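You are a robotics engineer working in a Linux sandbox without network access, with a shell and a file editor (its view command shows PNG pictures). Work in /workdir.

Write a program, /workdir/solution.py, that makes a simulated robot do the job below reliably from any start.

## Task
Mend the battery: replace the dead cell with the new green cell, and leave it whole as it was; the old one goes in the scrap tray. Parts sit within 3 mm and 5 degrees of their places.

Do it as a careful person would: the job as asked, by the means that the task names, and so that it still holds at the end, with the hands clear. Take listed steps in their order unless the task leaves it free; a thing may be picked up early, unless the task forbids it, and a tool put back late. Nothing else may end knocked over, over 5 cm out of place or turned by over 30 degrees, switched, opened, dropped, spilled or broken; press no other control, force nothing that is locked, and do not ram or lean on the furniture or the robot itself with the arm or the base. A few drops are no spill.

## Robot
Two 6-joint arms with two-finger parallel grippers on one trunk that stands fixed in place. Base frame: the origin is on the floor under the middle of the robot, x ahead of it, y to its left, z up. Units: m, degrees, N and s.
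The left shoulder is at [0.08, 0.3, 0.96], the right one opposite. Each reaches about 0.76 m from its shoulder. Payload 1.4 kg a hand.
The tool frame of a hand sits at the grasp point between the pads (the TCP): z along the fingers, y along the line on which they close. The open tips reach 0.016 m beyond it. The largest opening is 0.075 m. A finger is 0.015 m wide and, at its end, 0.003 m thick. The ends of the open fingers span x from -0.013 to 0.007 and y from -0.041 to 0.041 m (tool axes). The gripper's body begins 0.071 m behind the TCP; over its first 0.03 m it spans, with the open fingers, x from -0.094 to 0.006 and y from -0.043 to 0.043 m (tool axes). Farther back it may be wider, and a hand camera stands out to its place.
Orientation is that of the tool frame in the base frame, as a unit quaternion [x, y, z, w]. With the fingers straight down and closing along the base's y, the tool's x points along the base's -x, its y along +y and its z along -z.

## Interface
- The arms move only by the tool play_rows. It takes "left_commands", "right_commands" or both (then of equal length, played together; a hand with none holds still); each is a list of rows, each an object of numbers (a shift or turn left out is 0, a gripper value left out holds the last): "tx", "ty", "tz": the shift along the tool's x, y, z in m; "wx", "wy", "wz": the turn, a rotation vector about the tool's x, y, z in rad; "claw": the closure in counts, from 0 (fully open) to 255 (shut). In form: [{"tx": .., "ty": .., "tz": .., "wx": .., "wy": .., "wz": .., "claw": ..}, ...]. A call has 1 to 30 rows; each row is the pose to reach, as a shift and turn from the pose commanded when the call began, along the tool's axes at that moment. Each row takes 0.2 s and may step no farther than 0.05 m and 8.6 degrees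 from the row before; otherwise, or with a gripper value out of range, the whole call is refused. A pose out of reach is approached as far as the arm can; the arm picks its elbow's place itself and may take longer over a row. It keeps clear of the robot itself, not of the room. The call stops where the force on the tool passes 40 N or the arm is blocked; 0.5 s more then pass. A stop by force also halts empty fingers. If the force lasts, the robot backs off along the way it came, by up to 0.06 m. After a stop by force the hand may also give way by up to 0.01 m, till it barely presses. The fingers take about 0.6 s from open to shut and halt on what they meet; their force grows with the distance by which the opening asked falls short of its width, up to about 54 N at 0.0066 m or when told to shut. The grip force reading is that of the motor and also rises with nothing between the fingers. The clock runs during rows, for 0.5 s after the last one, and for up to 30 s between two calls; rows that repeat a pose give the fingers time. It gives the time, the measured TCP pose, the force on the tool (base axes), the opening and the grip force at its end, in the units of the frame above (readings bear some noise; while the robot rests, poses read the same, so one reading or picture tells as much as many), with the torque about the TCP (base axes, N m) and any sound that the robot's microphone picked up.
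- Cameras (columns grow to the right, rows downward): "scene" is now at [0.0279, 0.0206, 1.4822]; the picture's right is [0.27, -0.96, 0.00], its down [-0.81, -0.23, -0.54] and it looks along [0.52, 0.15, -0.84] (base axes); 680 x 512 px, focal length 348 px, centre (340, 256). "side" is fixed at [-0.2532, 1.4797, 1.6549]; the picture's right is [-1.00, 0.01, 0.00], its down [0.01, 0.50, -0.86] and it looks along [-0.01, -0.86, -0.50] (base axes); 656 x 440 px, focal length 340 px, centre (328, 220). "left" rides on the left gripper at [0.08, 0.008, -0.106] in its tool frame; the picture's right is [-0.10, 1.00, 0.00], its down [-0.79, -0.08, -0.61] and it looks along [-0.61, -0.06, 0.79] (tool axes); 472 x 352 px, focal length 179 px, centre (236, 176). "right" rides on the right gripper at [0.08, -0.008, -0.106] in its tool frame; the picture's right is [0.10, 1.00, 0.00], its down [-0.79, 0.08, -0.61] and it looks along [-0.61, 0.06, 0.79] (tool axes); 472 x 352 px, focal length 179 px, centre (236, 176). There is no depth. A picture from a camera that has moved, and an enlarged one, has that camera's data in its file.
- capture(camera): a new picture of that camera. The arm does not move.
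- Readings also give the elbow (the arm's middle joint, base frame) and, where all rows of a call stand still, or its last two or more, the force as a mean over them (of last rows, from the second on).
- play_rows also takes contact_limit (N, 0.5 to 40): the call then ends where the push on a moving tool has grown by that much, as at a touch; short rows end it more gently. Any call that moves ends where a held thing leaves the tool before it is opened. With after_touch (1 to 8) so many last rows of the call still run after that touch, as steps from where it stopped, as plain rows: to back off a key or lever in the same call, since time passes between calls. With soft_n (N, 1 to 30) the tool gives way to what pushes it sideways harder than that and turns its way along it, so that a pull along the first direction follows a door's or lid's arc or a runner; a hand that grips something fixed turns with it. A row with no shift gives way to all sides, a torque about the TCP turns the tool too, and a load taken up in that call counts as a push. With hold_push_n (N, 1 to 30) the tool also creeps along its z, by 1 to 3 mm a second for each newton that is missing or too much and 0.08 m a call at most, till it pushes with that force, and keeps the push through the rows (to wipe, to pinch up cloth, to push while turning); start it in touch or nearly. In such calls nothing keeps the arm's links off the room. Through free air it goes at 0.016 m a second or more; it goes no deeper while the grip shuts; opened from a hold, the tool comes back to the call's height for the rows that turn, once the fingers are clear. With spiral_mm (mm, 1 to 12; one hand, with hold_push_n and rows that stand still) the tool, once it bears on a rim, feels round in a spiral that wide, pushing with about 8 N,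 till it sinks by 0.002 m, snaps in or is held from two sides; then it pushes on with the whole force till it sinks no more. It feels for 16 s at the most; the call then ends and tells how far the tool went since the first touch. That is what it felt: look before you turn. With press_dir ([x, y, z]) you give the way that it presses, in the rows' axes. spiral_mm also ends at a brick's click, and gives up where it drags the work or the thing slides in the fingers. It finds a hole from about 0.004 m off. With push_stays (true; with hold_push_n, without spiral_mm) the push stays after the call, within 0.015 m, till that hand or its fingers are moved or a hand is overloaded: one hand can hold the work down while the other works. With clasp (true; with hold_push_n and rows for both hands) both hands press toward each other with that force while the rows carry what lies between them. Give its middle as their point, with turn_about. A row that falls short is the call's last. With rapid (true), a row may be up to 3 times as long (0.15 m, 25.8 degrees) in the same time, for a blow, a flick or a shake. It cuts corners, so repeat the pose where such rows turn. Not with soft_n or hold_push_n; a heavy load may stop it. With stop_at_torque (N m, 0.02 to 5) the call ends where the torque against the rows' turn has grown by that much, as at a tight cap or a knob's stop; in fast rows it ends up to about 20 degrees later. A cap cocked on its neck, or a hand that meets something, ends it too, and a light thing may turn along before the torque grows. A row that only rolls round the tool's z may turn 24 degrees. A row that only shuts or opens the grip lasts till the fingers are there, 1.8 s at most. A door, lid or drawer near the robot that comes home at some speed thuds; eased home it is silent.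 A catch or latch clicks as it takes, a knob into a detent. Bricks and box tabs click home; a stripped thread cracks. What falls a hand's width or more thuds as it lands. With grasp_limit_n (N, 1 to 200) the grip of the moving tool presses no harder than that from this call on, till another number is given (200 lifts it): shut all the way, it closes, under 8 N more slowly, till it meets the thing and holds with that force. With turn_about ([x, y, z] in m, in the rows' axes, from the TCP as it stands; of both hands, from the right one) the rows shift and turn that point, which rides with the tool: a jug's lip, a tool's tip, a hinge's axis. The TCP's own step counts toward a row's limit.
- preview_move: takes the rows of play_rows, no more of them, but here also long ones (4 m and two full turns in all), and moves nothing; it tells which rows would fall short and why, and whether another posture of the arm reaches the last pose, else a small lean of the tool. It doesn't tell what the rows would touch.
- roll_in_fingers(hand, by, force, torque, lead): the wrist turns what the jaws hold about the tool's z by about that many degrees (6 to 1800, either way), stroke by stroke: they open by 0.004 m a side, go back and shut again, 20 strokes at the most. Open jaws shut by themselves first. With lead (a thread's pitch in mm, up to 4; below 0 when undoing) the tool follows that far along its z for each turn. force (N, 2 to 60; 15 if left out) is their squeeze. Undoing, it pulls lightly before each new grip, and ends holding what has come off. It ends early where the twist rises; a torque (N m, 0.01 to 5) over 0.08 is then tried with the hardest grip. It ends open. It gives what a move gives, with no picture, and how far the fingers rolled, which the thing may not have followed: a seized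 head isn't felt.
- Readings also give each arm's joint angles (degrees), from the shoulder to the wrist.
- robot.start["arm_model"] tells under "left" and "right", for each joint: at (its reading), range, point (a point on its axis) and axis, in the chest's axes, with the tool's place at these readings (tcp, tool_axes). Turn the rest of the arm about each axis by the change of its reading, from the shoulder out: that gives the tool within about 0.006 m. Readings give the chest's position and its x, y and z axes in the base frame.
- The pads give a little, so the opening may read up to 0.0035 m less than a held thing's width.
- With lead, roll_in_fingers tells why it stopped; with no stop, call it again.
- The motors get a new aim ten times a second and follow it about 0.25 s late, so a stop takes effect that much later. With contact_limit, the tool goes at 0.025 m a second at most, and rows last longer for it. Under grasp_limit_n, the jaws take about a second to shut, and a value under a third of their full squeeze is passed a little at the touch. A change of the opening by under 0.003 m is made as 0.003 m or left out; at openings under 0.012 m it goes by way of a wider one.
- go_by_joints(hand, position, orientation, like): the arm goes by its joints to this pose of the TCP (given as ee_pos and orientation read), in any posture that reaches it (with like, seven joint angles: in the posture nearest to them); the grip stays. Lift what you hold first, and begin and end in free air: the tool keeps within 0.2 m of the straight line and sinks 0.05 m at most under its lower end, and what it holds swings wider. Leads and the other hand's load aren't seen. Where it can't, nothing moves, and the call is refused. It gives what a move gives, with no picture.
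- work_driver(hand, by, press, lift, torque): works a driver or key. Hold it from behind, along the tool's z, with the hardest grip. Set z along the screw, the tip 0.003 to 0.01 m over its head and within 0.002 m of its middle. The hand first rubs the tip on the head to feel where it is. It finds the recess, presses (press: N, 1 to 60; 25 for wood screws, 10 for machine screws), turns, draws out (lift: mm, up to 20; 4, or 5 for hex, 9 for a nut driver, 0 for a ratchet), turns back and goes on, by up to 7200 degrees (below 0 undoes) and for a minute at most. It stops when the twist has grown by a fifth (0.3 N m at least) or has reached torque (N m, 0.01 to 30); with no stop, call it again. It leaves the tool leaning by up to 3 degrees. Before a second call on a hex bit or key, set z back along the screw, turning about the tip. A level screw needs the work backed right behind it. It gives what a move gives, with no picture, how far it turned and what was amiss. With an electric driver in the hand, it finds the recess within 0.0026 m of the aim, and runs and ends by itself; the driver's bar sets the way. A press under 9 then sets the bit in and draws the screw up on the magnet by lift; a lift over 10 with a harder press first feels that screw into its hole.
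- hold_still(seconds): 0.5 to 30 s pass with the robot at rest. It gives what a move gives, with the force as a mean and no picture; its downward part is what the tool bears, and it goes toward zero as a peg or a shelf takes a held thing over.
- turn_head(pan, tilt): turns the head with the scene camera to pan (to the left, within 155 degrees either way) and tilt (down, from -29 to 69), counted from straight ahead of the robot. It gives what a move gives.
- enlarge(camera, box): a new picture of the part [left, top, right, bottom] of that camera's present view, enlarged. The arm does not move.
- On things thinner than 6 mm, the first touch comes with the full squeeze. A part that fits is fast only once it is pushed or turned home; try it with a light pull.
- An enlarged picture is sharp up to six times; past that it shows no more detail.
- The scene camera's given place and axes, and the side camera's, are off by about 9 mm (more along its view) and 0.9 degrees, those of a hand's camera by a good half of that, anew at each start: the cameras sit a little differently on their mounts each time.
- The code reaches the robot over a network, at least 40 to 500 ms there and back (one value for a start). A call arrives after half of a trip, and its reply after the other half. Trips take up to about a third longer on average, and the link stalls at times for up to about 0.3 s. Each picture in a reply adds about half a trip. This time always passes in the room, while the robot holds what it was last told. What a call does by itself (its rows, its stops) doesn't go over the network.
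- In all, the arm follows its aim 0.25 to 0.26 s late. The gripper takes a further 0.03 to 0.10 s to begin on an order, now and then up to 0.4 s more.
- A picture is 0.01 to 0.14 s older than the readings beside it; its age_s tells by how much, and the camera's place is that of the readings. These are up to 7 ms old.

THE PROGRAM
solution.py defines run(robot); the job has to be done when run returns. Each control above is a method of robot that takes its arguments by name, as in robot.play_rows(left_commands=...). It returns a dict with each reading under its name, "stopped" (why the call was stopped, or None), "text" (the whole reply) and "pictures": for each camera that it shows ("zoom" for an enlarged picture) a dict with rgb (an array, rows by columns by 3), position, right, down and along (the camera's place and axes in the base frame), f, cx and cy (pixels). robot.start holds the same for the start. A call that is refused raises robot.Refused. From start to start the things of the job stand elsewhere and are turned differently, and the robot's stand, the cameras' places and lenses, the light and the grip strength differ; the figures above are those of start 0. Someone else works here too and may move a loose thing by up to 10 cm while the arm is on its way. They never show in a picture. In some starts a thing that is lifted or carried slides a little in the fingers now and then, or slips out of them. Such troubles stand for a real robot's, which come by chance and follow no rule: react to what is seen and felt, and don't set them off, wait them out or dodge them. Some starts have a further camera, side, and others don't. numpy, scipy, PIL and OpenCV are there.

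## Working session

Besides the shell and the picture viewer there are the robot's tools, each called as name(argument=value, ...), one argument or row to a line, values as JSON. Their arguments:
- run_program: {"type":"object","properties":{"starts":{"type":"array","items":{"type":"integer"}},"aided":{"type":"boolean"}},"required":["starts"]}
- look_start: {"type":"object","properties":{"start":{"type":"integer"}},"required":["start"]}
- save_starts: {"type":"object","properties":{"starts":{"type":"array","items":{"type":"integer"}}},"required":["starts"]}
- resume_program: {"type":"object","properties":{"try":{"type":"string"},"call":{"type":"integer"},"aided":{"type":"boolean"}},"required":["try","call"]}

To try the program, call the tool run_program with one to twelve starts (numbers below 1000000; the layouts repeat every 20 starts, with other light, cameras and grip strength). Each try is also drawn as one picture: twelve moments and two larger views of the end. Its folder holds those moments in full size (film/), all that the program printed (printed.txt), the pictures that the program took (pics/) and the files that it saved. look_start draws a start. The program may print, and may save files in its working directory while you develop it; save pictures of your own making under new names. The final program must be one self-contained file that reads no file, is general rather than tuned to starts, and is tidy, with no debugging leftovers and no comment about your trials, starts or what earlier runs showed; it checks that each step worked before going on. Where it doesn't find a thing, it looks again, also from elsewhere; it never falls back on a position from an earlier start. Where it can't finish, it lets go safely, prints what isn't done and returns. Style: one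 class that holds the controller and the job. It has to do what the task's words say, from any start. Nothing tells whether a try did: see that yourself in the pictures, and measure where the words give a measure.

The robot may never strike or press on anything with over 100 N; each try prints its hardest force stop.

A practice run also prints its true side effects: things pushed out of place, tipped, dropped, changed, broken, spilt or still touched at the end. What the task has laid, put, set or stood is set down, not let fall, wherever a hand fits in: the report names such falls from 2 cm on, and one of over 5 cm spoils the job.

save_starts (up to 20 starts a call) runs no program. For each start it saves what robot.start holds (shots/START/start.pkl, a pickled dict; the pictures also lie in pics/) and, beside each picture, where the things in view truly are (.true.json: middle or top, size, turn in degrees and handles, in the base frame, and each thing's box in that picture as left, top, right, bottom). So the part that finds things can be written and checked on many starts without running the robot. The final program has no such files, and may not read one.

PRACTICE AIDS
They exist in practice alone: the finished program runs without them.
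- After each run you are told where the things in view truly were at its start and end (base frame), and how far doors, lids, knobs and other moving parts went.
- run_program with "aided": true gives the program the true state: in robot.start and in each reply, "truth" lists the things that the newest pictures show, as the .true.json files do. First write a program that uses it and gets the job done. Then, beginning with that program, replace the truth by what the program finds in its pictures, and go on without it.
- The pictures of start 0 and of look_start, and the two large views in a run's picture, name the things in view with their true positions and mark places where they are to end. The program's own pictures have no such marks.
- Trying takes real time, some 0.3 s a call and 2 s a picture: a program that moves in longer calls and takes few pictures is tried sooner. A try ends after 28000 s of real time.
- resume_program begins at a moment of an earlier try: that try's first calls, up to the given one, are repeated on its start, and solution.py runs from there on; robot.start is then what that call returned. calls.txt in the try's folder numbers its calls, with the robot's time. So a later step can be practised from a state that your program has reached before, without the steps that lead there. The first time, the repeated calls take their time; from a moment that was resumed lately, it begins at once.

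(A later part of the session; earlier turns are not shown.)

```bash
cd /workdir && cat src/c_plan.py src/d_move.py
```

```text
    # ------------------------------------------------------------ planning

    def chart(self, view):
        """Lowers the map of clutter wherever this view shows free space."""
        self.clutter = np.minimum(self.clutter, clutter_in(view, self.known_things(), self.trunk))
        if self.bench_top().any():
            self.bench = shadow_of(MAP[self.bench_top()])

    def bench_top(self):
        """The part of the map where the bench is seen to be free of clutter, specks left out."""
        return widen(widen(self.clutter > 0, 2) == 0, 2) > 0

    def heights(self, without=()):
        """How high everything but these things stands on the map; between the robot and the bench lies nothing."""
        heights = self.clutter.copy()
        heights[shadow_of(np.vstack([MAP[self.bench], corners_of([self.trunk])])) & ~self.bench] = 0
        standing = [thing for thing in self.things if self.whole_of(thing).seen
                    and not (thing in without or thing.parent in without or self.holder_of(self.whole_of(thing)))]
        for body in standing + [self.trunk]:
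            for solid in body.solids:
                corners = body.p + solid.corners @ body.R.T
                heights = np.maximum(heights, shadow_of(corners) * (corners[:, 2].max() - TABLE_Z))
        return heights

    def maps(self, without):
        """The heights, widened by each of the margins; fingertips may brush the bare bench."""
        heights = self.heights(without)
        return [widen(np.where(heights > 0, heights, -0.004), margin / MAP_STEP) for margin in MARGINS]

    def spots_for(self, thing, gap, yaws=range(-180, 180, 15), spacing=4):
        """Poses for a thing on free bench, at least this gap all round. Roomy ones with a short, low way cost least."""
        heights = self.heights([thing])
        room = MAP_STEP * distance_transform_edt(self.bench_top() & (heights == 0))
        low, high = points_of(thing.solids).min(0), points_of(thing.solids).max(0)
        middles = MAP[::spacing, ::spacing][room[::spacing, ::spacing] > high[1] + gap] + thing.rest * UP
        p, R = np.repeat(middles, len(yaws), 0), np.tile(about_z(np.array(yaws)), (len(middles), 1, 1))
        spine, swing = np.linspace(low[0] + 0.6 * high[1], high[0] - 0.6 * high[1], 15), wrap(yaw_of(R) - yaw_of(thing.R))

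        def under(share):
            along = about_z(yaw_of(thing.R) + share * swing)[:, None, :, 0]
            return map_index((thing.p + share * (p - thing.p))[:, None] + spine[:, None] * along)

        spare, heights = room[under(1)].min(1) - high[1], widen(heights, (high[1] + 0.015) / MAP_STEP)
        hurdle = np.max([heights[under(share)].max(1) for share in np.arange(0.15, 1, 0.15)], 0)
        cost = (np.linalg.norm(p - thing.p, axis=1) / 0.1 + np.abs(swing) / 60 + np.maximum(hurdle - 0.04, 0) / 0.02
                + (np.maximum((0.032 if thing is self.shell else 0.045) - spare, 0) / 0.015) ** 2)
        return SimpleNamespace(p=p[spare > gap], R=R[spare > gap], cost=cost[spare > gap])

    def spots_in_tray(self, cell):
        """Poses for a cell on the tray's floor, level or with one end a little raised."""
        x, y, yaw, tilt = np.array(list(product(np.linspace(-0.03, 0.03, 5), (-0.012, 0, 0.012), range(0, 360, 15),
                                                (0, -12, 12)))).T
        R = Rot.from_euler("ZY", np.c_[yaw, tilt], degrees=True).as_matrix()
        corners = points_of(cell.solids) @ np.swapaxes(R, 1, 2)
        p = np.c_[x, y, 0.004 - corners[..., 2].min(1)]
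        spare = (TRAY_INSIDE - np.abs(p[:, None] + corners)[..., :2]).min((1, 2))
        cost = np.abs(tilt) / 12 + (np.maximum(0.015 - spare, 0) / 0.008) ** 2
        fits = spare > 0.005
        return SimpleNamespace(p=self.tray.p + p[fits] @ self.tray.R.T, R=self.tray.R @ R[fits], cost=cost[fits])

    def in_tray(self, cell):
        return cell.parent is None and (np.abs((cell.p - self.tray.p) @ self.tray.R) < np.r_[TRAY_INSIDE, 0.022]).all()

    @staticmethod
    def grasp_on(part, arm, along=0.0, lean=20, heading=0, side=0, origin=(0, 0, 0)):
        """A way to hold a part: the tool's pose in its axes, or in the shell's if it sits at that origin.

        A rough grasp (by the ends, off the middle or aslant) will do for moving the part but not for fitting it.
        """
        axes, endwise = poise(heading, lean, side), heading % 180 == 90
        opening, breadth = (0.075, np.ptp(points_of(part.solids)[:, 0])) if endwise else (part.opening, part.breadth)
        rough = endwise or along != 0 or side != 0
        return SimpleNamespace(arm=arm, at=np.add(origin, [along, 0, part.waist]) - part.pinch * axes[:, 2], axes=axes,
                               opening=opening, breadth=breadth, rough=rough,
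                               cost=(lean / 20 - 1) ** 2 + 0.5 * (arm.hand == "right") + 3 * rough)

    def grasps_on(self, thing):
        """All ways to hold a thing. The battery is held by the outermost part that is fast in it."""
        if thing is self.shell:
            handles = [part for part in (self.cover, self.strip) if part.fast][:1]
            return [self.grasp_on(part, self.left, 0, lean, heading, side, part.seat[0]) for part in handles
                    for lean, heading, side in product((10, 20, 30), (0, 180), (0, -6, 6))]
        if thing.pull:
            ways = [*product([0], (0, 10, 20, 30), (0, 180)), *product((-thing.pull[0], thing.pull[0]), (0, 20), (0, 180))]
        else:
            ways = [*product([0], (-14, -7, 0, 10, 20, 28, 35), (0, 180))]
            if thing.parent is not self.shell:
                leans = (-14, 0, 20)
                ways += [*product([0], leans, (-90, 90)), *product([0], leans, (0, 180), (-12, 12)),
                         *product((-0.022, 0.022), leans, (0, 180))]
        return [self.grasp_on(thing, arm, *way) for arm in self.arms for way in ways]

    def press_grasp(self):
        """The right hand's pose in the shell's axes as its shut fingertips hold the connector down."""
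        axes = poise(90, 20, 22)
        return SimpleNamespace(arm=self.right, at=PRESS_SPOT - 0.016 * axes[:, 2], axes=axes, opening=0.0, cost=0.0)

    def toil(self, grasp, p, R, maps):
        """The cost of a grasp at each of these poses of the thing: it grows near joint limits and other things."""
        arm, p, R = grasp.arm, p + R @ grasp.at, R @ grasp.axes
        cost = np.full(len(p), np.inf)
        near = np.flatnonzero(np.linalg.norm(p - 0.19 * R[..., 2] - arm.chain.points[1], axis=1) < 0.62)
        hits = headroom(maps, arm.chain, hand_cloud(grasp.opening), p[near], R[near]) < 0
        near, tight = near[~hits[0]], np.where(hits.T, list(MARGINS.values()), 0).sum(1)[~hits[0]]
        if len(near):
            angles, short = self.angles_for(arm, p[near], R[near])
            room = np.degrees(np.minimum(angles - arm.chain.limits[0], arm.chain.limits[1] - angles)).min(1)
            cost[near] = np.where((short < 0.001) & (room > 4), tight + (np.maximum(25 - room, 0) / 11) ** 2, np.inf)
        return cost

    def work_cost(self, p, R):
        """The cost of all the work on the battery at each of these poses of it."""
        duties = [self.press_grasp()]
        duties += [self.grasp_on(part, self.left, *part.pull, origin=part.seat[0]) for part in (self.cover, self.strip) if part.fast]
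        duties += [self.grasp_on(part, self.left, origin=part.seat[0]) for part in (self.cover, self.cells[0], self.cells[-1])]
        maps, cost = self.maps([self.shell]), np.zeros(len(p))
        for duty in duties:
            open_ = np.isfinite(cost)
            cost[open_] += self.toil(duty, p[open_], R[open_], maps) * (1.5 if duty.arm is self.right else 0.5)
        return cost

    def parking_cost(self, p, R):
        """The cost of laying the next part aside, were the battery at this pose."""
        part, before = self.cover if self.cover.fast else self.strip, self.snapshot()
        self.put(self.shell, None, p, R, LYING)
        spots = self.spots_for(part, 0.01)
        some, grasp = np.argsort(spots.cost)[::1 + len(spots.p) // 600], self.grasp_on(part, self.left, *part.pull)
        cost = spots.cost[some] + self.toil(grasp, spots.p[some], spots.R[some], self.maps([part]))
        self.restore(before)
        return 0.6 * cost.min(initial=np.inf)

    def work_spots(self):
        """Some well spread poses for the battery where both hands can work on it."""
        spots = self.spots_for(self.shell, 0.007, yaw_of(self.shell.R) + np.arange(-70, 71, 10), 3)
        cost, best = spots.cost + self.work_cost(spots.p, spots.R), []
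        for i in np.argsort(cost)[:np.isfinite(cost).sum()]:
            if len(best) < 16 and all(np.linalg.norm(spots.p[i] - spots.p[j]) > 0.04 for j in best):
                best.append(i)
        return SimpleNamespace(p=spots.p[best], R=spots.R[best],
                               cost=cost[best] + [self.parking_cost(spots.p[i], spots.R[i]) for i in best])

    def grasp_costs(self, thing, grasps, without=()):
        """What it costs to take a thing in each of these grasps, where it is now."""
        maps = self.maps([self.whole_of(thing), *without])
        return np.array([grasp.cost + self.toil(grasp, thing.p[None], thing.R[None], maps)[0] for grasp in grasps])

    def plan(self, thing, goals, seating):
        """The best grasp for taking a thing to one of the goals, which may be its seat: (grasp, p, R, True).

        Where no grasp suits both ends, the pose is a stop on the bench, from where another one does: (..., False).
        """
        arm, grasps = self.holder_of(thing), self.grasps_on(thing)
        there = self.maps([thing, self.shell] if seating else [thing])
        if arm:
            grasps = [SimpleNamespace(**{**vars(arm.grasp), "at": -thing.at @ thing.axes, "axes": thing.axes.T})] + grasps
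            first = np.r_[0.0, np.full(len(grasps) - 1, np.inf)]
        else:
            first = self.grasp_costs(thing, grasps)
        if not np.isfinite(first).any() or not len(goals.p):
            raise RuntimeError(f"there is no room to move the {thing.name}")
        worthy = [i for i, grasp in enumerate(grasps) if not grasp.rough or first[i] < first.min() + 1]
        grasps, first = [grasps[i] for i in worthy], first[worthy]
        regrip = thing is not self.shell
        last = np.array([np.full(len(goals.p), np.inf) if seating and grasp.rough or np.isinf(cost) and not regrip
                         else goals.cost + self.toil(grasp, goals.p, goals.R, there) for grasp, cost in zip(grasps, first)])
        total = first[:, None] + last
        if regrip and total.min() > first.min() + 6:
            stops, there = self.spots_for(thing, 0.018, range(-180, 180, 30), 9), self.maps([thing])
            stay = np.array([self.toil(grasp, stops.p, stops.R, there) for grasp in grasps])
            onward = stay + np.array([grasp.cost for grasp in grasps])[:, None] + last.min(1, keepdims=True)
            detour = 4 + first[:, None] + stay + 0.4 * stops.cost + onward.min(0)
            if detour.min(initial=np.inf) < total.min():
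                best, stop = np.unravel_index(np.argmin(detour), detour.shape)
                return grasps[best], stops.p[stop], stops.R[stop], False
        if not np.isfinite(total.min()):
            raise RuntimeError(f"no hand can take the {thing.name} where it has to go")
        best, goal = np.unravel_index(np.argmin(total), total.shape)
        return grasps[best], goals.p[goal], goals.R[goal], True

    def way_to(self, arm, p, R):
        """The poses through which to take the tool and its load to this one: up, across and down.

        The way across may bend, and the turn may come early or late. A load is kept low, and over the bench.
        """
        cloud, load, start = hand_cloud(arm.width), self.load_of(arm), arm.tool.p
        for part in self.parts_of(load) if load else []:
            cloud = np.vstack([cloud, (part.p + cloud_of(part.solids, 0.015) @ part.R.T - start) @ arm.tool.R])
        swing = self.angles_for(arm, p, R)[0] - arm.joints.angles
        axes = forward(arm.chain, arm.joints.angles + arm.joints.errors + np.linspace(0, 1, 41)[:, None] * swing)[1]
        levels = np.arange(min(start[2], p[2], 0.97), 0.975, 0.008)

        def above(point, axes_there):
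            points = np.c_[np.tile(point[:2], (len(levels), 1)), np.maximum(levels, point[2])]
            reached = self.angles_for(arm, points, np.tile(axes_there, (len(levels), 1, 1)))[1] < 0.003
            return points[np.maximum.accumulate(np.arange(len(levels)) * reached)]

        def legs(*corners):
            return np.concatenate([np.linspace(*corners[:2], 21), np.linspace(*corners[1:], 21)[1:]])

        a, b, maps, ways = above(start, arm.tool.R), above(p, R), self.maps([])[1:3], []
        bends = sorted(product(np.arange(-3, 4) * 0.06, repeat=2), key=np.linalg.norm)
        for bend, turned in product(bends, (20, 4, 36)):
            cost = levels * (2 if load else 0.5) + np.linalg.norm(bend) / 2 + abs(turned - 20) / 1000
            if ways and min(way[0] for way in ways) < cost[0] - 0.02:
                break
            middle = np.c_[(a + b)[:, :2] / 2 + bend, np.maximum((a + b)[:, 2] / 2, levels)]
            points, turns = legs(a, middle, b), axes[legs(0, turned, 40).round().astype(int)]
            close, wide = headroom(maps, arm.chain, cloud, points[:, 0] * (1, 1, 0), turns)
            room = np.r_[close[:3], wide[3:-3], close[-3:]][:, None] + points[..., 2]
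            cost += 20 * np.maximum(0.016 - room, 0).sum(0) + 0.3 * bool(load and not self.bench[map_index(middle[0])])
            if not ways or cost.min() < min(way[0] for way in ways):
                cost += 1000 * self.angles_for(arm, middle, np.tile(axes[turned], (len(a), 1, 1)))[1]
                ways.append((cost.min(), cost.argmin(), middle[cost.argmin()], turned))
        _, i, middle, turned = min(ways, key=lambda way: way[0])
        poses = [(a[i], arm.tool.R, a[i] - start), (middle, axes[turned], np.r_[middle - (a[i] + b[i]) / 2, turned - 20]),
                 (b[i], R, b[i] - p)]
        return [(point, axes_there) for point, axes_there, aside in poses if np.linalg.norm(aside) > 0.003] + [(p, R)]

    # ------------------------------------------------------------ moving

    def angles_for(self, arm, p, R):
        """The joint readings at which the tool truly has this pose (or poses), and how far they fall short."""
        axes = R @ arm.tool.axes.T
        angles, short = inverse(arm.chain, p - axes @ arm.tool.at - arm.base.p, axes)
        return angles - arm.joints.errors, short

    def play(self, arm, rows, **options):
        """Plays rows, and checks that they ran through and that what the hand held is still in it."""
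        reply = self.note(self.robot.play_rows(**{arm.hand + "_commands": rows}, **options))
        load = self.load_of(arm)
        if load and arm.width < arm.grasp.breadth - 0.007:
            self.lay(load, load.p, yaw_of(load.R))
            load.known = False
            raise RuntimeError(f"the {load.name} slipped out of the fingers")
        if reply["stopped"] and not options.get("spiral_mm"):
            raise RuntimeError(f"the {arm.hand} arm was stopped: {reply['stopped']}")

    def move(self, arm, p, R=None, step=0.025):
        """Takes the tool to a pose along a straight line."""
        angles, short = self.angles_for(arm, p, arm.tool.R if R is None else R)
        if short > 0.015:
            raise RuntimeError(f"the {arm.hand} arm does not reach that far")
        shift, swing = forward(arm.chain, angles)[0] - arm.p, angles - arm.joints.angles
        turning = np.degrees(abs(swing[0]) + abs(swing[1:4].sum()) + np.abs(swing[4:]).sum())
        count = int(np.ceil(max(np.linalg.norm(shift) / step, turning / 7.5, 1)))
        shares = np.arange(1, min(count, 30) + 1)[:, None] / count
        axes = forward(arm.chain, arm.joints.angles + shares * swing)[1]
        self.play(arm, [dict(zip(("tx", "ty", "tz", "wx", "wy", "wz"), row.tolist()))
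                        for row in np.c_[shares * shift @ arm.R, turn_of(arm.R.T @ axes)]])
        if count > 30:
            self.move(arm, p, R, step)

    def settle(self, arm, p, R, within, step=0.025):
        """Moves till the readings say that the tool is there, in spite of the joints' friction."""
        for _ in range(4):
            self.move(arm, p, R, step)
            error = np.linalg.norm(np.r_[arm.tool.p - p, 0.06 * turn_of(R.T @ arm.tool.R)])
            if error < within:
                return
        if error > within + 0.004:
            raise RuntimeError(f"the {arm.hand} hand does not get to its place")

    def travel(self, arm, p, R):
        """Takes the tool and its load to a pose: up, across and down, by the shortest and lowest way that is clear."""
        for point, axes in self.way_to(arm, p, R):
            self.move(arm, point, axes)

    def rise(self, arm, by, step=0.01):
        self.move(arm, arm.tool.p + by * UP, step=step)

    def carry(self, thing, p, R, how, **options):
        """Takes a held thing to a pose in one of the ways above."""
        axes = R @ thing.axes.T
        how(self.holder_of(thing), p - axes @ thing.at, axes, **options)

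    def grip(self, arm, opening):
        self.play(arm, [{"claw": claw_for(opening)}] * 2)

    def push_down(self, arm, force, **options):
        self.play(arm, [{}] * 8, hold_push_n=force, press_dir=(-UP @ arm.R).tolist(), **options)

    def parked(self, arm):
        return np.linalg.norm(arm.tool.p - PARKS[arm.hand][0]) < 0.04

    def park(self, *arms):
        for arm in arms:
            if not self.parked(arm):
                self.travel(arm, *PARKS[arm.hand])

    # ------------------------------------------------------------ handling

    def clasp(self, thing, grasp):
        """Shuts the fingers on a thing, after two looks at it on the way down."""
        arm, whole = grasp.arm, self.whole_of(thing)

        def pose(above):
            return thing.p + thing.R @ grasp.at + above * UP, thing.R @ grasp.axes

        self.grip(arm, grasp.opening)
        self.travel(arm, *pose(0.06))
        if not arm.aligned:
            self.align_eye(arm, whole)
        self.look([whole], arm)
        self.settle(arm, *pose(0.022), 0.003)
        self.look([whole], arm)
        self.settle(arm, *pose(0), 0.0018, step=0.008)
        if whole is self.shell and not self.home:
            self.home = whole.p, yaw_of(whole.R)
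        off = (((arm.tool.p - thing.p) @ thing.R - grasp.at) @ grasp.axes) * [1, 0, 1]
        arm.grasp = SimpleNamespace(**{**vars(grasp), "at": grasp.at + grasp.axes @ off})
        self.grip(arm, 0)
        if not -0.005 < arm.width - grasp.breadth < 0.004:
            raise RuntimeError(f"the fingers did not close on the {thing.name}")

    def take_hold(self, thing, arm):
        """From now on the thing goes with the hand, squared up between its fingers."""
        R = arm.tool.R @ arm.grasp.axes.T
        self.put(thing, arm.tool, arm.tool.p - R @ arm.grasp.at, R, HELD)
        thing.fast = False

    def pick_up(self, thing, grasp):
        self.park(*[arm for arm in self.arms if arm is not grasp.arm])
        self.clasp(thing, grasp)
        self.take_hold(thing, grasp.arm)
        self.rise(grasp.arm, 0.022, step=0.003)
        self.look_round(grasp.arm)

    def let_go(self, arm):
        """Opens the fingers, and draws them up clear of what they held."""
        self.grip(arm, arm.grasp.opening)
        arm.grasp = None
        self.rise(arm, 0.055)

    def set_down(self, thing, p, R, container=None):
        """Carries a held thing to a pose on the bench or in a container, lets go of it there and looks at it."""
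        arm, above = self.holder_of(thing), 0.04 if container else 0.02
        if container:
            at, axes = (p - container.p) @ container.R, container.R.T @ R
        self.carry(thing, p + above * UP, R, self.travel)
        self.look_round(arm)
        if container:
            p, R = container.p + container.R @ at, container.R @ axes
        self.carry(thing, p + 0.008 * UP, R, self.move, step=0.006)
        self.carry(thing, p - 0.003 * UP, R, self.move, step=0.004)
        if thing.p[2] > p[2] + 0.002:
            self.carry(thing, p - 0.003 * UP, R, self.move, step=0.004)
        self.lay(thing, thing.p, yaw_of(thing.R))
        self.let_go(arm)
        self.look([thing], arm)

    def fetch(self, thing, goals, seating=False):
        """Gets a thing into a hand that can take it to one of the goals, and returns that goal."""
        for _ in range(8):
            grasp, p, R, direct = self.plan(thing, goals, seating)
            if not self.holder_of(thing):
                self.pick_up(thing, grasp)
            elif direct:
                return p, R
            else:
                self.set_down(thing, p, R)
        raise RuntimeError(f"the {thing.name} does not come to lie the right way")

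    def set_aside(self, thing, reserved=()):
        """Lays a thing on free bench, if it can be away from the poses that are reserved for the battery."""
        spots = self.spots_for(thing, 0.018, range(-180, 180, 30), 8) if thing.rest else self.spots_for(thing, 0.01)
        for p, R in reserved:
            spots.cost += 10 * (np.abs((spots.p - p) @ R)[:, :2] < (0.22, 0.09)).all(1)
        self.set_down(thing, *self.fetch(thing, spots))

    def make_room(self, thing):
        """Moves the loose parts that keep the fingers from a thing."""
        grasps = self.grasps_on(thing)
        for other in (self.strip, self.cover):
            if other is not thing and other.parent is None and not self.holder_of(thing) and (
                    self.grasp_costs(thing, grasps, [other]).min() + 8 < self.grasp_costs(thing, grasps).min()):
                self.set_aside(other)
```

```bash
cd /workdir && cat src/e_job.py; cat x4.py; cat simall.sh; cat mk.sh; cat dbg2.py; cat dv.py
```

```text
    # ------------------------------------------------------------ the steps of the job

    def survey(self):
        """Finds the things, sets the left hand's camera right and maps the bench."""
        self.park(*self.arms)
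        if not self.shell.known:
            self.find(self.shell)
        if not self.left.aligned:
            way = unit((self.shell.p - self.left.chain.points[0]) * [1, 1, 0])
            self.travel(self.left, self.shell.p - 0.06 * way + 0.13 * UP, poise(np.degrees(np.arctan2(way[1], way[0])), 10))
            self.align_eye(self.left, self.shell)
            self.chart(self.look([self.shell], self.left)[1])
        for thing in (self.tray, self.new_cell):
            if not thing.known:
                self.find(thing)
        self.park(*self.arms)
        self.chart(self.shoot("left"))
        self.chart(self.shoot("scene", bench_grid(MAP.mean((0, 1)), 0.3, 0.3, TABLE_Z).reshape(-1, 3)))

    def free_new_cell(self):
        """Lays the new cell in the open if it is hard to get at, or takes up the room that the battery needs."""
        cell, before = self.new_cell, self.snapshot()
        self.put(cell, self.shell, *self.seat_of(cell), SEATED)
        wanted = self.work_spots()
        self.restore(before)
        if (self.holder_of(cell) or self.grasp_costs(cell, self.grasps_on(cell)).min() > 2
                or self.work_spots().cost.min(initial=np.inf) > wanted.cost.min(initial=np.inf) + 3):
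            self.set_aside(cell, [(wanted.p[i], wanted.R[i]) for i in np.argsort(wanted.cost)[:1]])

    def bring_battery(self):
        """Moves the battery to where both hands can work on it, unless it lies well enough."""
        spots, p, R = self.work_spots(), self.shell.p, self.shell.R
        here = self.work_cost(p[None], R[None])[0] + self.parking_cost(p, R)
        if self.holder_of(self.shell) or not here < spots.cost.min(initial=np.inf) + 3:
            self.set_down(self.shell, *self.fetch(self.shell, spots))

    def pull_off(self, part):
        """Pulls a part out of its catches with the left hand, while the right one holds the shell down."""
        press, grasp = self.press_grasp(), self.grasp_on(part, self.left, *part.pull)

        def press_pose(above):
            return self.shell.p + self.shell.R @ press.at + above * UP, self.shell.R @ press.axes

        self.park(self.left)
        self.grip(self.right, 0.04)
        self.travel(self.right, *press_pose(0.07))
        if not self.right.aligned:
            self.align_eye(self.right, self.shell)
        self.look([self.shell], self.right)
        self.grip(self.right, 0)
        self.clasp(part, grasp)
        self.settle(self.right, *press_pose(0.006), 0.0025)
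        self.push_down(self.right, 22, push_stays=True)
        self.sounds, p, R = "", self.left.tool.p, self.left.tool.R
        try:
            for stroke in (1, 2):
                if "pop" not in self.sounds:
                    peel = turn(-np.radians(3 * stroke) * self.shell.R[:, 1])
                    self.move(self.left, self.left.tool.p + 0.015 * UP, peel @ R, step=0.002)
        finally:
            if "pop" in self.sounds:
                self.take_hold(part, self.left)
        if part.fast:
            self.move(self.left, p, R, step=0.003)
            raise RuntimeError(f"the {part.name} did not come off")
        self.rise(self.right, 0.04)
        self.park(self.right)
        self.rise(self.left, 0.03)
        self.cov[self.shell.slot, self.shell.slot] += np.diag(variance(NUDGED))
        self.look_round(self.left)

    def take_off(self, part):
        """Takes the cover or the strip off the battery and lays it aside."""
        if part.fast:
            self.bring_battery()
            self.pull_off(part)
        if part.parent:
            self.set_aside(part)

    def scrap_dead_cell(self):
        if not self.dead_cell:
            self.park(*self.arms)
            self.sort_cells(self.look([self.shell]))
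        cell = self.dead_cell
        if not self.in_tray(cell):
            self.make_room(cell)
            self.set_down(cell, *self.fetch(cell, self.spots_in_tray(cell)), self.tray)
        if not self.in_tray(cell):
            raise RuntimeError("the dead cell is not in the tray")

    def sits(self, part, arm):
        """Looks whether a part lies down in its seat: it is measured to, or the pictures suit that just as well."""
        views, before = self.look([part, self.shell], arm), self.snapshot()
        if (np.abs(self.off_seat(part)) < (0.004, 0.003, 0.0025)).all():
            return True
        free = self.score(part, self.fit(views, [part, self.shell], 0.004))
        self.restore(before)
        self.put(part, self.shell, *self.seat_of(part), SEATED)
        seated = self.score(part, self.fit(views, [self.shell], 0.004))
        self.restore(before)
        return seated > free - 0.05

    def seat(self, part):
        """Brings a held part in line over its seat, lowers it and presses it in. Tells whether it went home."""
        arm, self.sounds = self.holder_of(part), ""
        self.look([part, self.shell], arm)
        for _ in range(6):
            self.carry(part, *self.seat_of(part, part.hover), self.move, step=0.008)
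            self.look([part, self.shell], arm, untouched=self.shell)
            off = self.off_seat(part)
            if np.abs(off[:, :2]).max() < 0.001 and np.ptp(off[:, 2]) < 0.003:
                break
        for above in np.arange(part.hover - 0.004, -0.0055, -0.004):
            self.carry(part, *self.seat_of(part, above), self.move, step=0.002)
        for push in part.pushes + [None]:
            if "snap" in self.sounds if part.pull else self.sits(part, arm):
                return True
            if push:
                self.push_down(arm, **push)
        self.rise(arm, 0.01, step=0.003)
        self.carry(part, *self.seat_of(part, 0.04), self.move, step=0.008)
        return False

    def put_in(self, part):
        """Puts a part into its seat; the strip and the cover have to snap home."""
        if not part.fast:
            self.make_room(part)
            p, R = self.seat_of(part)
            self.fetch(part, SimpleNamespace(p=p[None], R=R[None], cost=np.zeros(1)), seating=True)
            arm = self.holder_of(part)
            self.carry(part, *self.seat_of(part, 0.04), self.travel)
            if not any(self.seat(part) for _ in range(3)):
                raise RuntimeError(f"the {part.name} does not go home")
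            self.put(part, self.shell, *self.seat_of(part), LOOSE)
            part.fast = bool(part.pull)
        else:
            arm = self.left
            self.clasp(part, self.grasp_on(part, arm))
            self.push_down(arm, 30)
        self.let_go(arm)
        if not self.sits(part, arm):
            raise RuntimeError(f"the {part.name} does not sit in its place")
        self.put(part, self.shell, *self.seat_of(part), SEATED)

    def put_battery_back(self):
        """Takes the battery to the free spot that is nearest to where it lay, unless it lies there still."""
        (p, yaw), shell = self.home, self.shell
        if self.holder_of(shell) or np.linalg.norm(shell.p - p) > 0.03 or abs(wrap(yaw_of(shell.R) - yaw)) > 12:
            spots = self.spots_for(shell, 0.003, yaw + np.array([-8, 0, 8]), 2)
            spots.cost = np.linalg.norm(spots.p - p, axis=1) / 0.004 + np.abs(wrap(yaw_of(spots.R) - yaw)) / 4
            near = np.argsort(spots.cost)[:60]
            self.set_down(shell, *self.fetch(shell, SimpleNamespace(p=spots.p[near], R=spots.R[near], cost=spots.cost[near])))

    def finish(self):
        """Takes the hands clear and looks the work over."""
        self.park(*self.arms)
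        self.look([self.shell, self.cover])
        self.look([self.tray, self.dead_cell])
        self.scrap_dead_cell()
        self.park(*self.arms)

    def recover(self):
        """After a step that failed: frees the hands of what they did not lift, and finds what has gone astray."""
        for arm in self.arms[::-1]:
            load = self.load_of(arm)
            if load:
                self.grip(arm, 0)
            elif arm.grasp:
                self.let_go(arm)
            if arm.tool.p[2] < TABLE_Z + 0.06:
                self.rise(arm, 0.04)
        for thing in self.things:
            thing.known |= thing.fast
            if thing.seen and not thing.known and not self.holder_of(thing):
                expected = corners_of([thing])
                self.find(thing)
                if np.abs(corners_of([thing]) - expected).max() < 0.004:
                    self.least_score = max(self.least_score - 0.1, 0.25)  # It was only hard to see.
        for thing in self.things:
            if self.holder_of(thing) and not thing.known:
                thing.known = True
                self.set_aside(thing)

    def persist(self, step):
        """Tries a step a few times, putting things right in between, and tells whether it worked."""
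        self.least_score = FAIR_SCORE
        for attempt in range(7):
            try:
                if attempt:
                    self.recover()
                step()
                return True
            except (RuntimeError, self.robot.Refused) as trouble:
                print(f"Trouble: {trouble}")
        return False

    def stand_down(self):
        """Puts down what the hands hold, on a free spot or else right below, and takes them clear."""
        def unload(arm):
            if self.load_of(arm):
                self.set_aside(self.load_of(arm))

        def release(arm):
            load = self.load_of(arm)
            if load:
                for _ in range(3):
                    self.push_down(arm, 6)
                self.lay(load, load.p, yaw_of(load.R))
            if arm.grasp:
                self.let_go(arm)

        for step, arm in product((unload, release, self.park), self.arms[::-1]):
            try:
                step(arm)
            except (RuntimeError, self.robot.Refused) as trouble:
                print(f"Trouble: {trouble}")

    def mend(self):
        steps = [("finding the things", self.survey),
                 ("getting at the new cell", self.free_new_cell),
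                 ("taking the cover off", lambda: self.take_off(self.cover)),
                 ("taking the clamp strip off", lambda: self.take_off(self.strip)),
                 ("putting the dead cell in the scrap tray", self.scrap_dead_cell),
                 ("putting the new cell in", lambda: self.put_in(self.new_cell)),
                 ("fitting the clamp strip", lambda: self.put_in(self.strip)),
                 ("fitting the cover", lambda: self.put_in(self.cover)),
                 ("putting the battery back in its place", self.put_battery_back),
                 ("the last check", self.finish)]
        for number, (_, step) in enumerate(steps):
            if not self.persist(step):
                self.stand_down()
                print("Not done: " + "; ".join(name for name, _ in steps[number:]))
                return
        print("The battery is mended, and the dead cell is in the scrap tray.")
import fcntl
class Fault(Dbg):
    def __init__(s,robot):
        with open('/workdir/faults.txt','r+') as f:
            fcntl.flock(f,fcntl.LOCK_EX); L=f.read().split('\n'); f.seek(0); f.truncate(); f.write('\n'.join(L[1:]))
        s.faults=[tuple(x.strip().split(',')) for x in L[0].split(';') if x.strip()]; print('FAULTS',s.faults); s.holds={}; s.trav=False
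        super().__init__(robot)
    def take_hold(s,t,arm): s.holds[t.name]=s.holds.get(t.name,0)+1; super().take_hold(t,arm)
    def due(s,arm,when):
        t=arm and s.load_of(arm)
        k=t and (t.name,str(s.holds[t.name]),when); k2=t and (t.name,'*',when)
        for x in (k,k2):
            if x in s.faults: s.faults.remove(x); return True
    def drop(s,arm):
        s.say('INJECT',s.load_of(arm).name,mm(s.load_of(arm).p))
        s.note(s.robot.play_rows(**{arm.hand+'_commands':[{'claw':claw_for(arm.grasp.breadth+0.014)}]*2})); s.grip(arm,0)
    def look_round(s,arm=None):
        if s.due(arm,'lift'): s.drop(arm)
        super().look_round(arm)
    def seat(s,part):
        if s.due(s.holder_of(part),'over'): s.drop(s.holder_of(part))
        return super().seat(part)
    def play(s,arm,rows,**o):
        if 'tx' in rows[-1] and len(rows)>1 and np.linalg.norm((arm.R@[rows[-1][k] for k in('tx','ty','tz')])[:2])>0.03 and s.due(arm,'mid'):
            super().play(arm,rows[:(len(rows)+1)//2]); s.drop(arm)
        super().play(arm,rows,**o)
    def recover(s):
        super().recover()
        s.say('   truth',[(k,v['centre'],v.get('turn')) for k,v in s.truth.items() if any(w in k for w in('cell','cover','strip','shell'))])
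def run(robot):
    x=Fault(robot)
    try: x.mend()
    finally: x.dump('state_end.pkl')
export OMP_NUM_THREADS=1 OPENBLAS_NUM_THREADS=1
(python3 sim.py "$1" "$2" 0 1 2 3 4 5 6 7 8 9 > a.txt 2>&1 &  python3 sim.py "$1" "$2" 10 11 12 13 14 15 16 17 18 19 > b.txt 2>&1; wait); cat a.txt b.txt > sim.txt
#!/bin/bash
cat src/*.py dbg.py dbg2.py $1 > solution.py

import pickle,time
class Dbg(BatteryMender):
    def __init__(s,robot):
        s.nfit=0; s.truth={}; s.ncall=0; s.quiet=False
        super().__init__(robot)
    def note(s,r):
        s.ncall+=1
        for t in r.get('truth') or []:
            if 'centre' in t: s.truth[t['name']]=t
        if r.get('stopped') or r.get('heard'): s.say('   !!',r.get('stopped'),r.get('heard'))
        return super().note(r)
    def say(s,*a):
        with open('log.txt','a') as f: print(f'[{s.ncall} {s.reading["t"]}]',*a,file=f)
    def fit(s,views,things,reach,guess=None):
        s.nfit+=1
        st={k:v for k,v in vars(s).items() if k in('frames','things','cov','trunk','arms','left','right','shell','cover','strip','cells','new_cell','tray','dead_cell','cameras','bench','clutter','home','reading')}
        st['reading']={k:v for k,v in s.reading.items() if k not in('pictures','truth')}
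        pickle.dump((st,[SimpleNamespace(**{**vars(v),'rgb':None}) for v in views],things,reach,guess),open(f'fit{s.nfit:03d}.pkl','wb'))
        e=super().fit(views,things,reach,guess)
        for i,v in enumerate(views): draw(v,e).save(f'fit{s.nfit:03d}_{i}.jpg',quality=85)
        def d(t):
            own=[x for x in e if x.body in s.parts_of(t)]
            if not own: return t.name+':none'
            g=np.concatenate([x.good[x.telling] for x in own]); a=np.concatenate([x.across[x.telling] for x in own])
            return f'{t.name}:{s.score(t,e,3):.2f}({g.sum()}/{len(g)},{g[a].sum()}/{a.sum()})'
        s.say(f'  fit{s.nfit} r{reach*1000:.0f}',' '.join(d(t) for t in things))
        return e
    def shoot(s,camera,points=None):
        v=super().shoot(camera,points); v.file=s.ncall; v.gain=s.gains[camera]; return v
    def state(s):
        s.say('   state',[(t.name,mm(t.p).tolist(),round(float(yaw_of(t.R)),1)) for t in s.things if t.known and t.parent is not s.shell])
    def dump(s,name):
        r=s.robot; s.robot=None; pickle.dump(vars(s),open(name,'wb')); s.robot=r
    def plan(s,thing,goals,seating):
        t0=time.process_time(); g,p,R,d=super().plan(thing,goals,seating)
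        s.say('plan',thing.name,g.arm.hand,'lean',round(float(np.degrees(np.arcsin(g.axes[0,2])))),'flip' if g.axes[1,1]<0 else '','rough' if g.rough else '','->',mm(p),round(float(yaw_of(R))),'tilt',round(float(np.degrees(np.arcsin(R[2,0])))),d,f'{time.process_time()-t0:.1f}s')
        return g,p,R,d
    def missing_in(s,views,things,u=None):
        v=super().missing_in(views,things,u)
        if v: s.say('   MISSING',[t.name for t in v])
        for t in things:
            if s.holder_of(t): s.say('     in hand',t.name,mm(-t.at@t.axes-s.holder_of(t).grasp.at),rv(s.holder_of(t).grasp.axes@t.axes))
            if t is not s.shell and s.shell in things and t is not s.tray and np.abs(s.off_seat(t)).max()<0.06: s.say('     off seat',t.name,mm(s.off_seat(t)).tolist())
        return v
    def persist(s,step):
        ok=super().persist(step); s.say('== step done',ok); s.state()
        if step==s.survey: s.dump('state.pkl')
        return ok
    def recover(s):
        s.say('RECOVER'); super().recover(); s.state()
    def play(s,arm,rows,**o):
        try: super().play(arm,rows,**o)
        finally:
            r=s.reading; s.say('       play',arm.hand,len(rows),list(o),'p',mm(arm.tool.p),'F',r[arm.hand+'_force'],'w',arm.width)
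for _n in ('survey','bring_battery','pull_off','clasp','set_down','seat','put_in','find','travel','sort_cells','set_aside'):
    def _w(n):
        def f(s,*a,**k):
            if n!='travel': s.say(n,*[x.name for x in a if hasattr(x,'name')])
            try: return getattr(BatteryMender,n)(s,*a,**k)
            except RuntimeError as e:
                s.say('FAIL in',n,e); raise
        return f
    setattr(Dbg,_n,_w(_n))
"""offline helpers"""
import pickle,json,glob,sys,time
import numpy as np,cv2
from PIL import Image
from mont import mont
def build(extra=''):
    src=''.join(open('/workdir/src/'+f).read() for f in sorted(__import__('os').listdir('/workdir/src')) if f.endswith('.py'))
    return src+extra
exec(build())
exec(open('/workdir/dbg.py').read())
def load(path):
    d=json.load(open(path.replace('.png','.json'))); d={k:np.array(v) if isinstance(v,list) else v for k,v in d.items()}
    d['rgb']=np.array(Image.open(path).convert('RGB')); return d
def truth_of(s):
    T={}
    for f in glob.glob(f'/workdir/shots/{s}/pics/*.true.json'):
        for t in json.load(open(f))['things']:
            if 'centre' in t: T[t['name']]=t
    return T
def state(path):
    m=BatteryMender.__new__(BatteryMender); vars(m).update(pickle.load(open(path,'rb'))); m.trunk.solids=trunk_shape(); m.least_score=0.5; return m
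def refit(run,n,fresh=False):
    st,views,things,reach,guess=pickle.load(open(f'{run}/fit{n:03d}.pkl','rb'))
    m=BatteryMender.__new__(BatteryMender); vars(m).update(st)
    if 'bench' not in st:
        m.clutter=state(run+'/state.pkl').clutter; m.bench=shadow_of(MAP[m.bench_top()])
    if fresh:
        m.tray.solids=tray_shape(); m.strip.solids=strip_shape(); m.cover.solids=cover_shape(); m.shell.solids=shell_shape()
        for c in m.cells+[m.new_cell]: c.solids=cell_shape(c.solids[0].colour)
    pngs=[f for f in sorted(glob.glob(run+'/pics/*.png'),key=lambda f:int(f.split('/')[-1].split('_')[0])) if '/000_' not in f]
    calls=[]; k=1
    for l in open(run+'/calls.txt'):
        k+=1
        if l.split()[-1] in('capture','enlarge'):
            k+=json.load(open(pngs[len(calls)].replace('.png','.json')))['position'][2]<1.3
            calls.append(k)
    for v in views: v.rgb=(load(pngs[calls.index(v.file)])['rgb']*v.gain).astype(np.float32)
    return m,views,things,reach,guess
def mapim(m,extra=()):
    H=m.heights(); im=cv2.applyColorMap((np.sqrt(H/0.3)*255).clip(0,255).astype(np.uint8),cv2.COLORMAP_TURBO)[...,::-1].copy(); im[m.bench_top()&(H==0)]=(200,200,200)
    im=cv2.resize(im,None,fx=3,fy=3,interpolation=cv2.INTER_NEAREST)
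    for t,p,R,c in extra:
        P=p+points_of(t.solids)@R.T; q=((P[:,:2]-MAP[0,0,:2])/MAP_STEP*3+1)[:,::-1]
        cv2.polylines(im,[cv2.convexHull(q.astype(np.int32))],True,c,2)
    return Image.fromarray(im[::-1,::-1]).crop((60,130,660,640))
```

```bash
cd /workdir && cat sim.txt | tail -40; ls a.txt b.txt; tail -50 a.txt b.txt | cut -c1-200; cat sim.py
```

```text
0 0 OK 34s battery:l>0.48,0.19,-75 cover:l~>0.56,0.26,-75 clamp:l~>0.35,0.34,30 dead:l>0.65,0.02,-45 battery:l>0.48,0.24,-25   
1 0 OK 33s cover:l~>0.40,0.32,-90 clamp:l~>0.57,0.23,-75 dead:l>0.60,-0.02,-34   
2 0 OK 31s battery:l>0.47,0.27,-86 cover:l~>0.37,0.34,-90 clamp:l~>0.54,0.15,-90 dead:l>0.41,0.05,44 battery:l>0.47,0.22,-16   
3 0 OK 38s cover:l~>0.57,0.21,-60 clamp:l~>0.43,0.26,-60 dead:r>0.59,-0.12,149   
4 0 OK 28s new:l>0.56,0.16,0 battery:l>0.45,0.29,-86 cover:l~>0.54,0.37,-75 clamp:l~>0.38,0.39,-90 dead:l>0.50,0.04,-71 battery:l>0.49,0.30,-26   
5 0 OK 18s battery:l>0.50,0.12,-71 cover:l~>0.54,0.23,-60 clamp:l~>0.43,0.05,-45 dead:l>0.65,0.05,-15 battery:l>0.49,0.23,-51   
6 0 OK 36s battery:l>0.43,0.25,-71 cover:l~>0.54,0.24,-75 clamp:l~>0.35,0.24,-75 dead:l>0.56,-0.08,-30 battery:l>0.43,0.25,-21   
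7 0 OK 30s battery:l>0.41,0.21,-85 cover:l~>0.56,0.16,-60 clamp:l~>0.38,0.47,-30 dead:l>0.59,-0.09,-44 battery:l>0.53,0.19,-55   
8 0 OK 24s battery:l>0.54,0.20,-90 cover:l~>0.57,0.40,-30 clamp:l~>0.45,0.34,-75 dead:l>0.64,0.06,-65 battery:l>0.57,0.31,-40   
9 0 OK 25s battery:l>0.42,0.30,-78 cover:l~>0.51,0.31,-75 clamp:l~>0.41,0.53,-15 dead:l>0.63,0.09,-11 battery:l>0.45,0.27,-58   
10 0 OK 29s battery:l>0.43,0.31,-85 cover:l~>0.54,0.32,-75 clamp:l~>0.48,0.51,0 dead:l>0.63,0.03,-17 battery:l>0.50,0.27,-35   
11 0 OK 22s new:l>0.46,0.51,-30 battery:l>0.44,0.29,-82 cover:l~>0.59,0.29,-45 clamp:l~>0.32,0.40,45 dead:l>0.56,0.11,17 battery:l>0.57,0.27,-52   
12 0 OK 23s battery:l>0.38,0.27,-68 cover:l~>0.56,0.11,-60 clamp:l~>0.30,0.11,-45 dead:l>0.59,-0.10,-44 battery:l>0.45,0.18,-28   
13 0 OK 26s battery:l>0.54,0.14,-80 cover:l~>0.40,0.32,-75 clamp:l~>0.33,0.31,-75 dead:l>0.44,0.04,36 battery:l>0.53,0.16,-30   
14 0 OK 40s new:l>0.43,0.45,-120 battery:l>0.37,0.31,-73 cover:l~>0.46,0.59,-60 clamp:l~>0.48,0.32,-90 dead:l>0.54,0.15,47 battery:l>0.38,0.32,-33   
15 0 OK 33s battery:l>0.51,0.24,-91 cover:l~>0.53,0.51,-60 clamp:l~>0.45,0.32,-90 dead:l>0.63,-0.07,-30 battery:l>0.50,0.26,-61   
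16 0 OK 36s new:l>0.40,0.00,0 cover:l~>0.48,0.37,-75 clamp:l~>0.54,0.43,-75 dead:l>0.55,-0.12,-63   
17 0 OK 21s battery:l>0.48,0.19,-76 cover:l~>0.57,0.23,-75 clamp:l~>0.48,0.39,-75 dead:l>0.64,-0.01,-14 battery:l>0.56,0.27,-76   
18 0 OK 31s battery:l>0.54,0.20,-95 cover:l~>0.45,0.27,-90 clamp:l~>0.46,0.47,-45 dead:l>0.61,-0.06,-45 battery:l>0.50,0.23,-55 CLASH ['l::hand@[208. 455. 954.] -11 n2'] 
19 0 OK 23s battery:l>0.48,0.21,-79 cover:l~>0.57,0.23,-75 clamp:l~>0.43,0.47,-45 dead:l>0.66,0.00,-15 battery:l>0.46,0.27,-39   
a.txt
b.txt
"""kinematic dry run of the whole job on a surveyed state, with random moves of things"""
from dv import *
import io,contextlib
class R_: Refused=KeyError
class Sim(BatteryMender):
    def setup(s,seed,upset):
        s.robot=R_; s.rng=np.random.default_rng(seed); s.upset=upset; s.log=[]; s.clash=[]; s.true={}; s.ctx=''; s.lifts=0; s.ex=[]; s.nlook={}
        for part,H in ((s.cover,COVER),(s.strip,STRIP),(s.new_cell,CELL)): vars(part).update(H)
        for a in s.arms: a.tool.solids=hand_shape()
    def play(s,arm,rows,**o):
        row=rows[-1]; rep={}
        if 'claw' in row:
            w=0.075*(1-row['claw']/255)
            rep[arm.hand+'_width']=arm.grasp.breadth if row['claw']==255 and arm.grasp else w
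        elif 'tx' in row:
            T=np.array([[r[k] for k in('tx','ty','tz','wx','wy','wz')] for r in rows])
            P=arm.p+T[:,:3]@arm.R.T; RR=arm.R@turn(T[:,3:]); ang,short=inverse(arm.chain,P,RR)
            at,ax,pts,axs=forward(arm.chain,ang)
            if s.ctx=='travel':
                tp,tR=forward(arm.chain,ang+arm.joints.errors)[:2]; tp=tp+arm.base.p+tR@arm.tool.at; tR=tR@arm.tool.axes
                load=s.load_of(arm); cloud=hand_cloud(arm.width)
                for part in s.parts_of(load) if load else []: cloud=np.vstack([cloud,(part.p+cloud_of(part.solids,0.015)@part.R.T-arm.tool.p)@arm.tool.R])
                W=tp[:,None]+cloud@np.swapaxes(tR,1,2)
                _,_,pts,axs=forward(arm.chain,ang+arm.joints.errors); up=np.cross(axs[:,4],axs[:,3])
                mot=np.stack([pts[:,4]+arm.base.p+a*axs[:,4]+b*axs[:,3]+c*up for a in(0,0.045) for b in(-.033,.033) for c in(-.033,.033)],1)
                H=s.maps([])[0]
                for name,X in(('hand',W),('motor',mot)):
                    room=X[...,2]-TABLE_Z-H[map_index(X)]
                    if room.min()<-0.002:
                        i=np.unravel_index(room.argmin(),room.shape); s.clash.append(f'{arm.hand[0]}:{load.name if load else ""}:{name}@{mm(X[i]).round()} {room.min()*1000:.0f} n{(room<0).sum()}')
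            J=np.zeros(7 if len(arm.chain.used)==7 else 6); J[arm.chain.used]=np.degrees(ang[-1])
            rep={arm.hand+'_ee_pos':at[-1],arm.hand+'_orientation':Rot.from_matrix(ax[-1]).as_quat(),arm.hand+'_joint angles':J}
        s.note(rep); s.sounds='pop snap'
    def travel(s,*a):
        s.ctx='travel'
        try: super().travel(*a)
        finally: s.ctx=''
    def free_move(s,t,least,most,turnby):
        H=s.heights([t]); ok=s.bench&(H==0); c=cloud_of(t.solids,0.006)
        if s.upset.endswith('U'): ok|=s.bench&(np.abs(H-0.134)<0.002)
        for _ in range(200):
            d=s.rng.uniform(least,most); a=s.rng.uniform(0,6.28); p=t.p+d*np.array([np.cos(a),np.sin(a),0]); yaw=yaw_of(t.R)+s.rng.uniform(-turnby,turnby)
            if ok[map_index(p+c@about_z(yaw).T)].all(): return p,yaw
    def look(s,things,arm=None,untouched=None):
        t=things[0]
        if s.ctx=='clasp' and t.parent is None and t.name.split()[-1] in s.upset:
            s.nlook[t.name]=s.nlook.get(t.name,0)+1
            if s.nlook[t.name]==2:
                r=s.free_move(t,0.04,0.1,40)
                if r: s.true[t.name]=r; s.log.append(f'MOVED {t.name} {mm(r[0])[:2].round()} {r[1]:.0f}'); s.report([t])
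    def clasp(s,t,g):
        s.ctx='clasp'; tr=s.travel
        def keep(*a): tr(*a); s.ctx='clasp'
        s.travel=keep
        try: super().clasp(t,g)
        finally: del s.travel; s.ctx=''
    def find(s,t): s.lay(t,*s.true.pop(t.name)); t.known=True
    def look_round(s,arm=None): pass
    def align_eye(s,arm,t): arm.aligned=True
    def survey(s): pass
    def sits(s,p,a): return True
    def sort_cells(s,v): s.dead_cell=s.cells[1]; s.dead_cell.name='dead cell'; s.new_cell.seat=s.dead_cell.seat
    def set_down(s,t,p,R,c=None):
        g=s.holder_of(t).grasp
        s.log.append(f'{t.name.split()[0]}:{g.arm.hand[0]}{"~" if g.rough else ""}>{p[0]:.2f},{p[1]:.2f},{yaw_of(R):.0f}'); s.ex.append((t,p,R,{'battery':(0,0,0),'cover':(255,0,255),'clamp strip':(255,255,255),'new cell':(0,140,0)}.get(t.name,(120,60,0))))
        super().set_down(t,p,R,c)
def dry(path,seed=0,upset=''):
    m=state(path); m.__class__=Sim; m.setup(seed,upset); out=io.StringIO()
    with contextlib.redirect_stdout(out): m.mend()
    return m,out.getvalue()
if __name__=='__main__':
    latest=pickle.load(open('latest.pkl','rb'))
    upset=sys.argv[1].strip('-'); seeds=eval(sys.argv[2]); Ls=[int(x) for x in sys.argv[3:]] or sorted(latest)
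    for L in Ls:
        for seed in seeds:
            t0=time.process_time(); m,out=dry(latest[L],seed,upset)
            tr=[l for l in out.split('\n') if l.startswith('Trouble') and 'not where' not in l]
            print(L,seed,'OK' if 'mended' in out else 'FAILED',f'{time.process_time()-t0:.0f}s',' '.join(m.log),'CLASH' if m.clash else '',m.clash or '',sorted(set(tr)) or '',flush=True)
            mapim(state(latest[L]),m.ex).save(f'v/sim{L}_{seed}.png')tail: option used in invalid context -- 5
```

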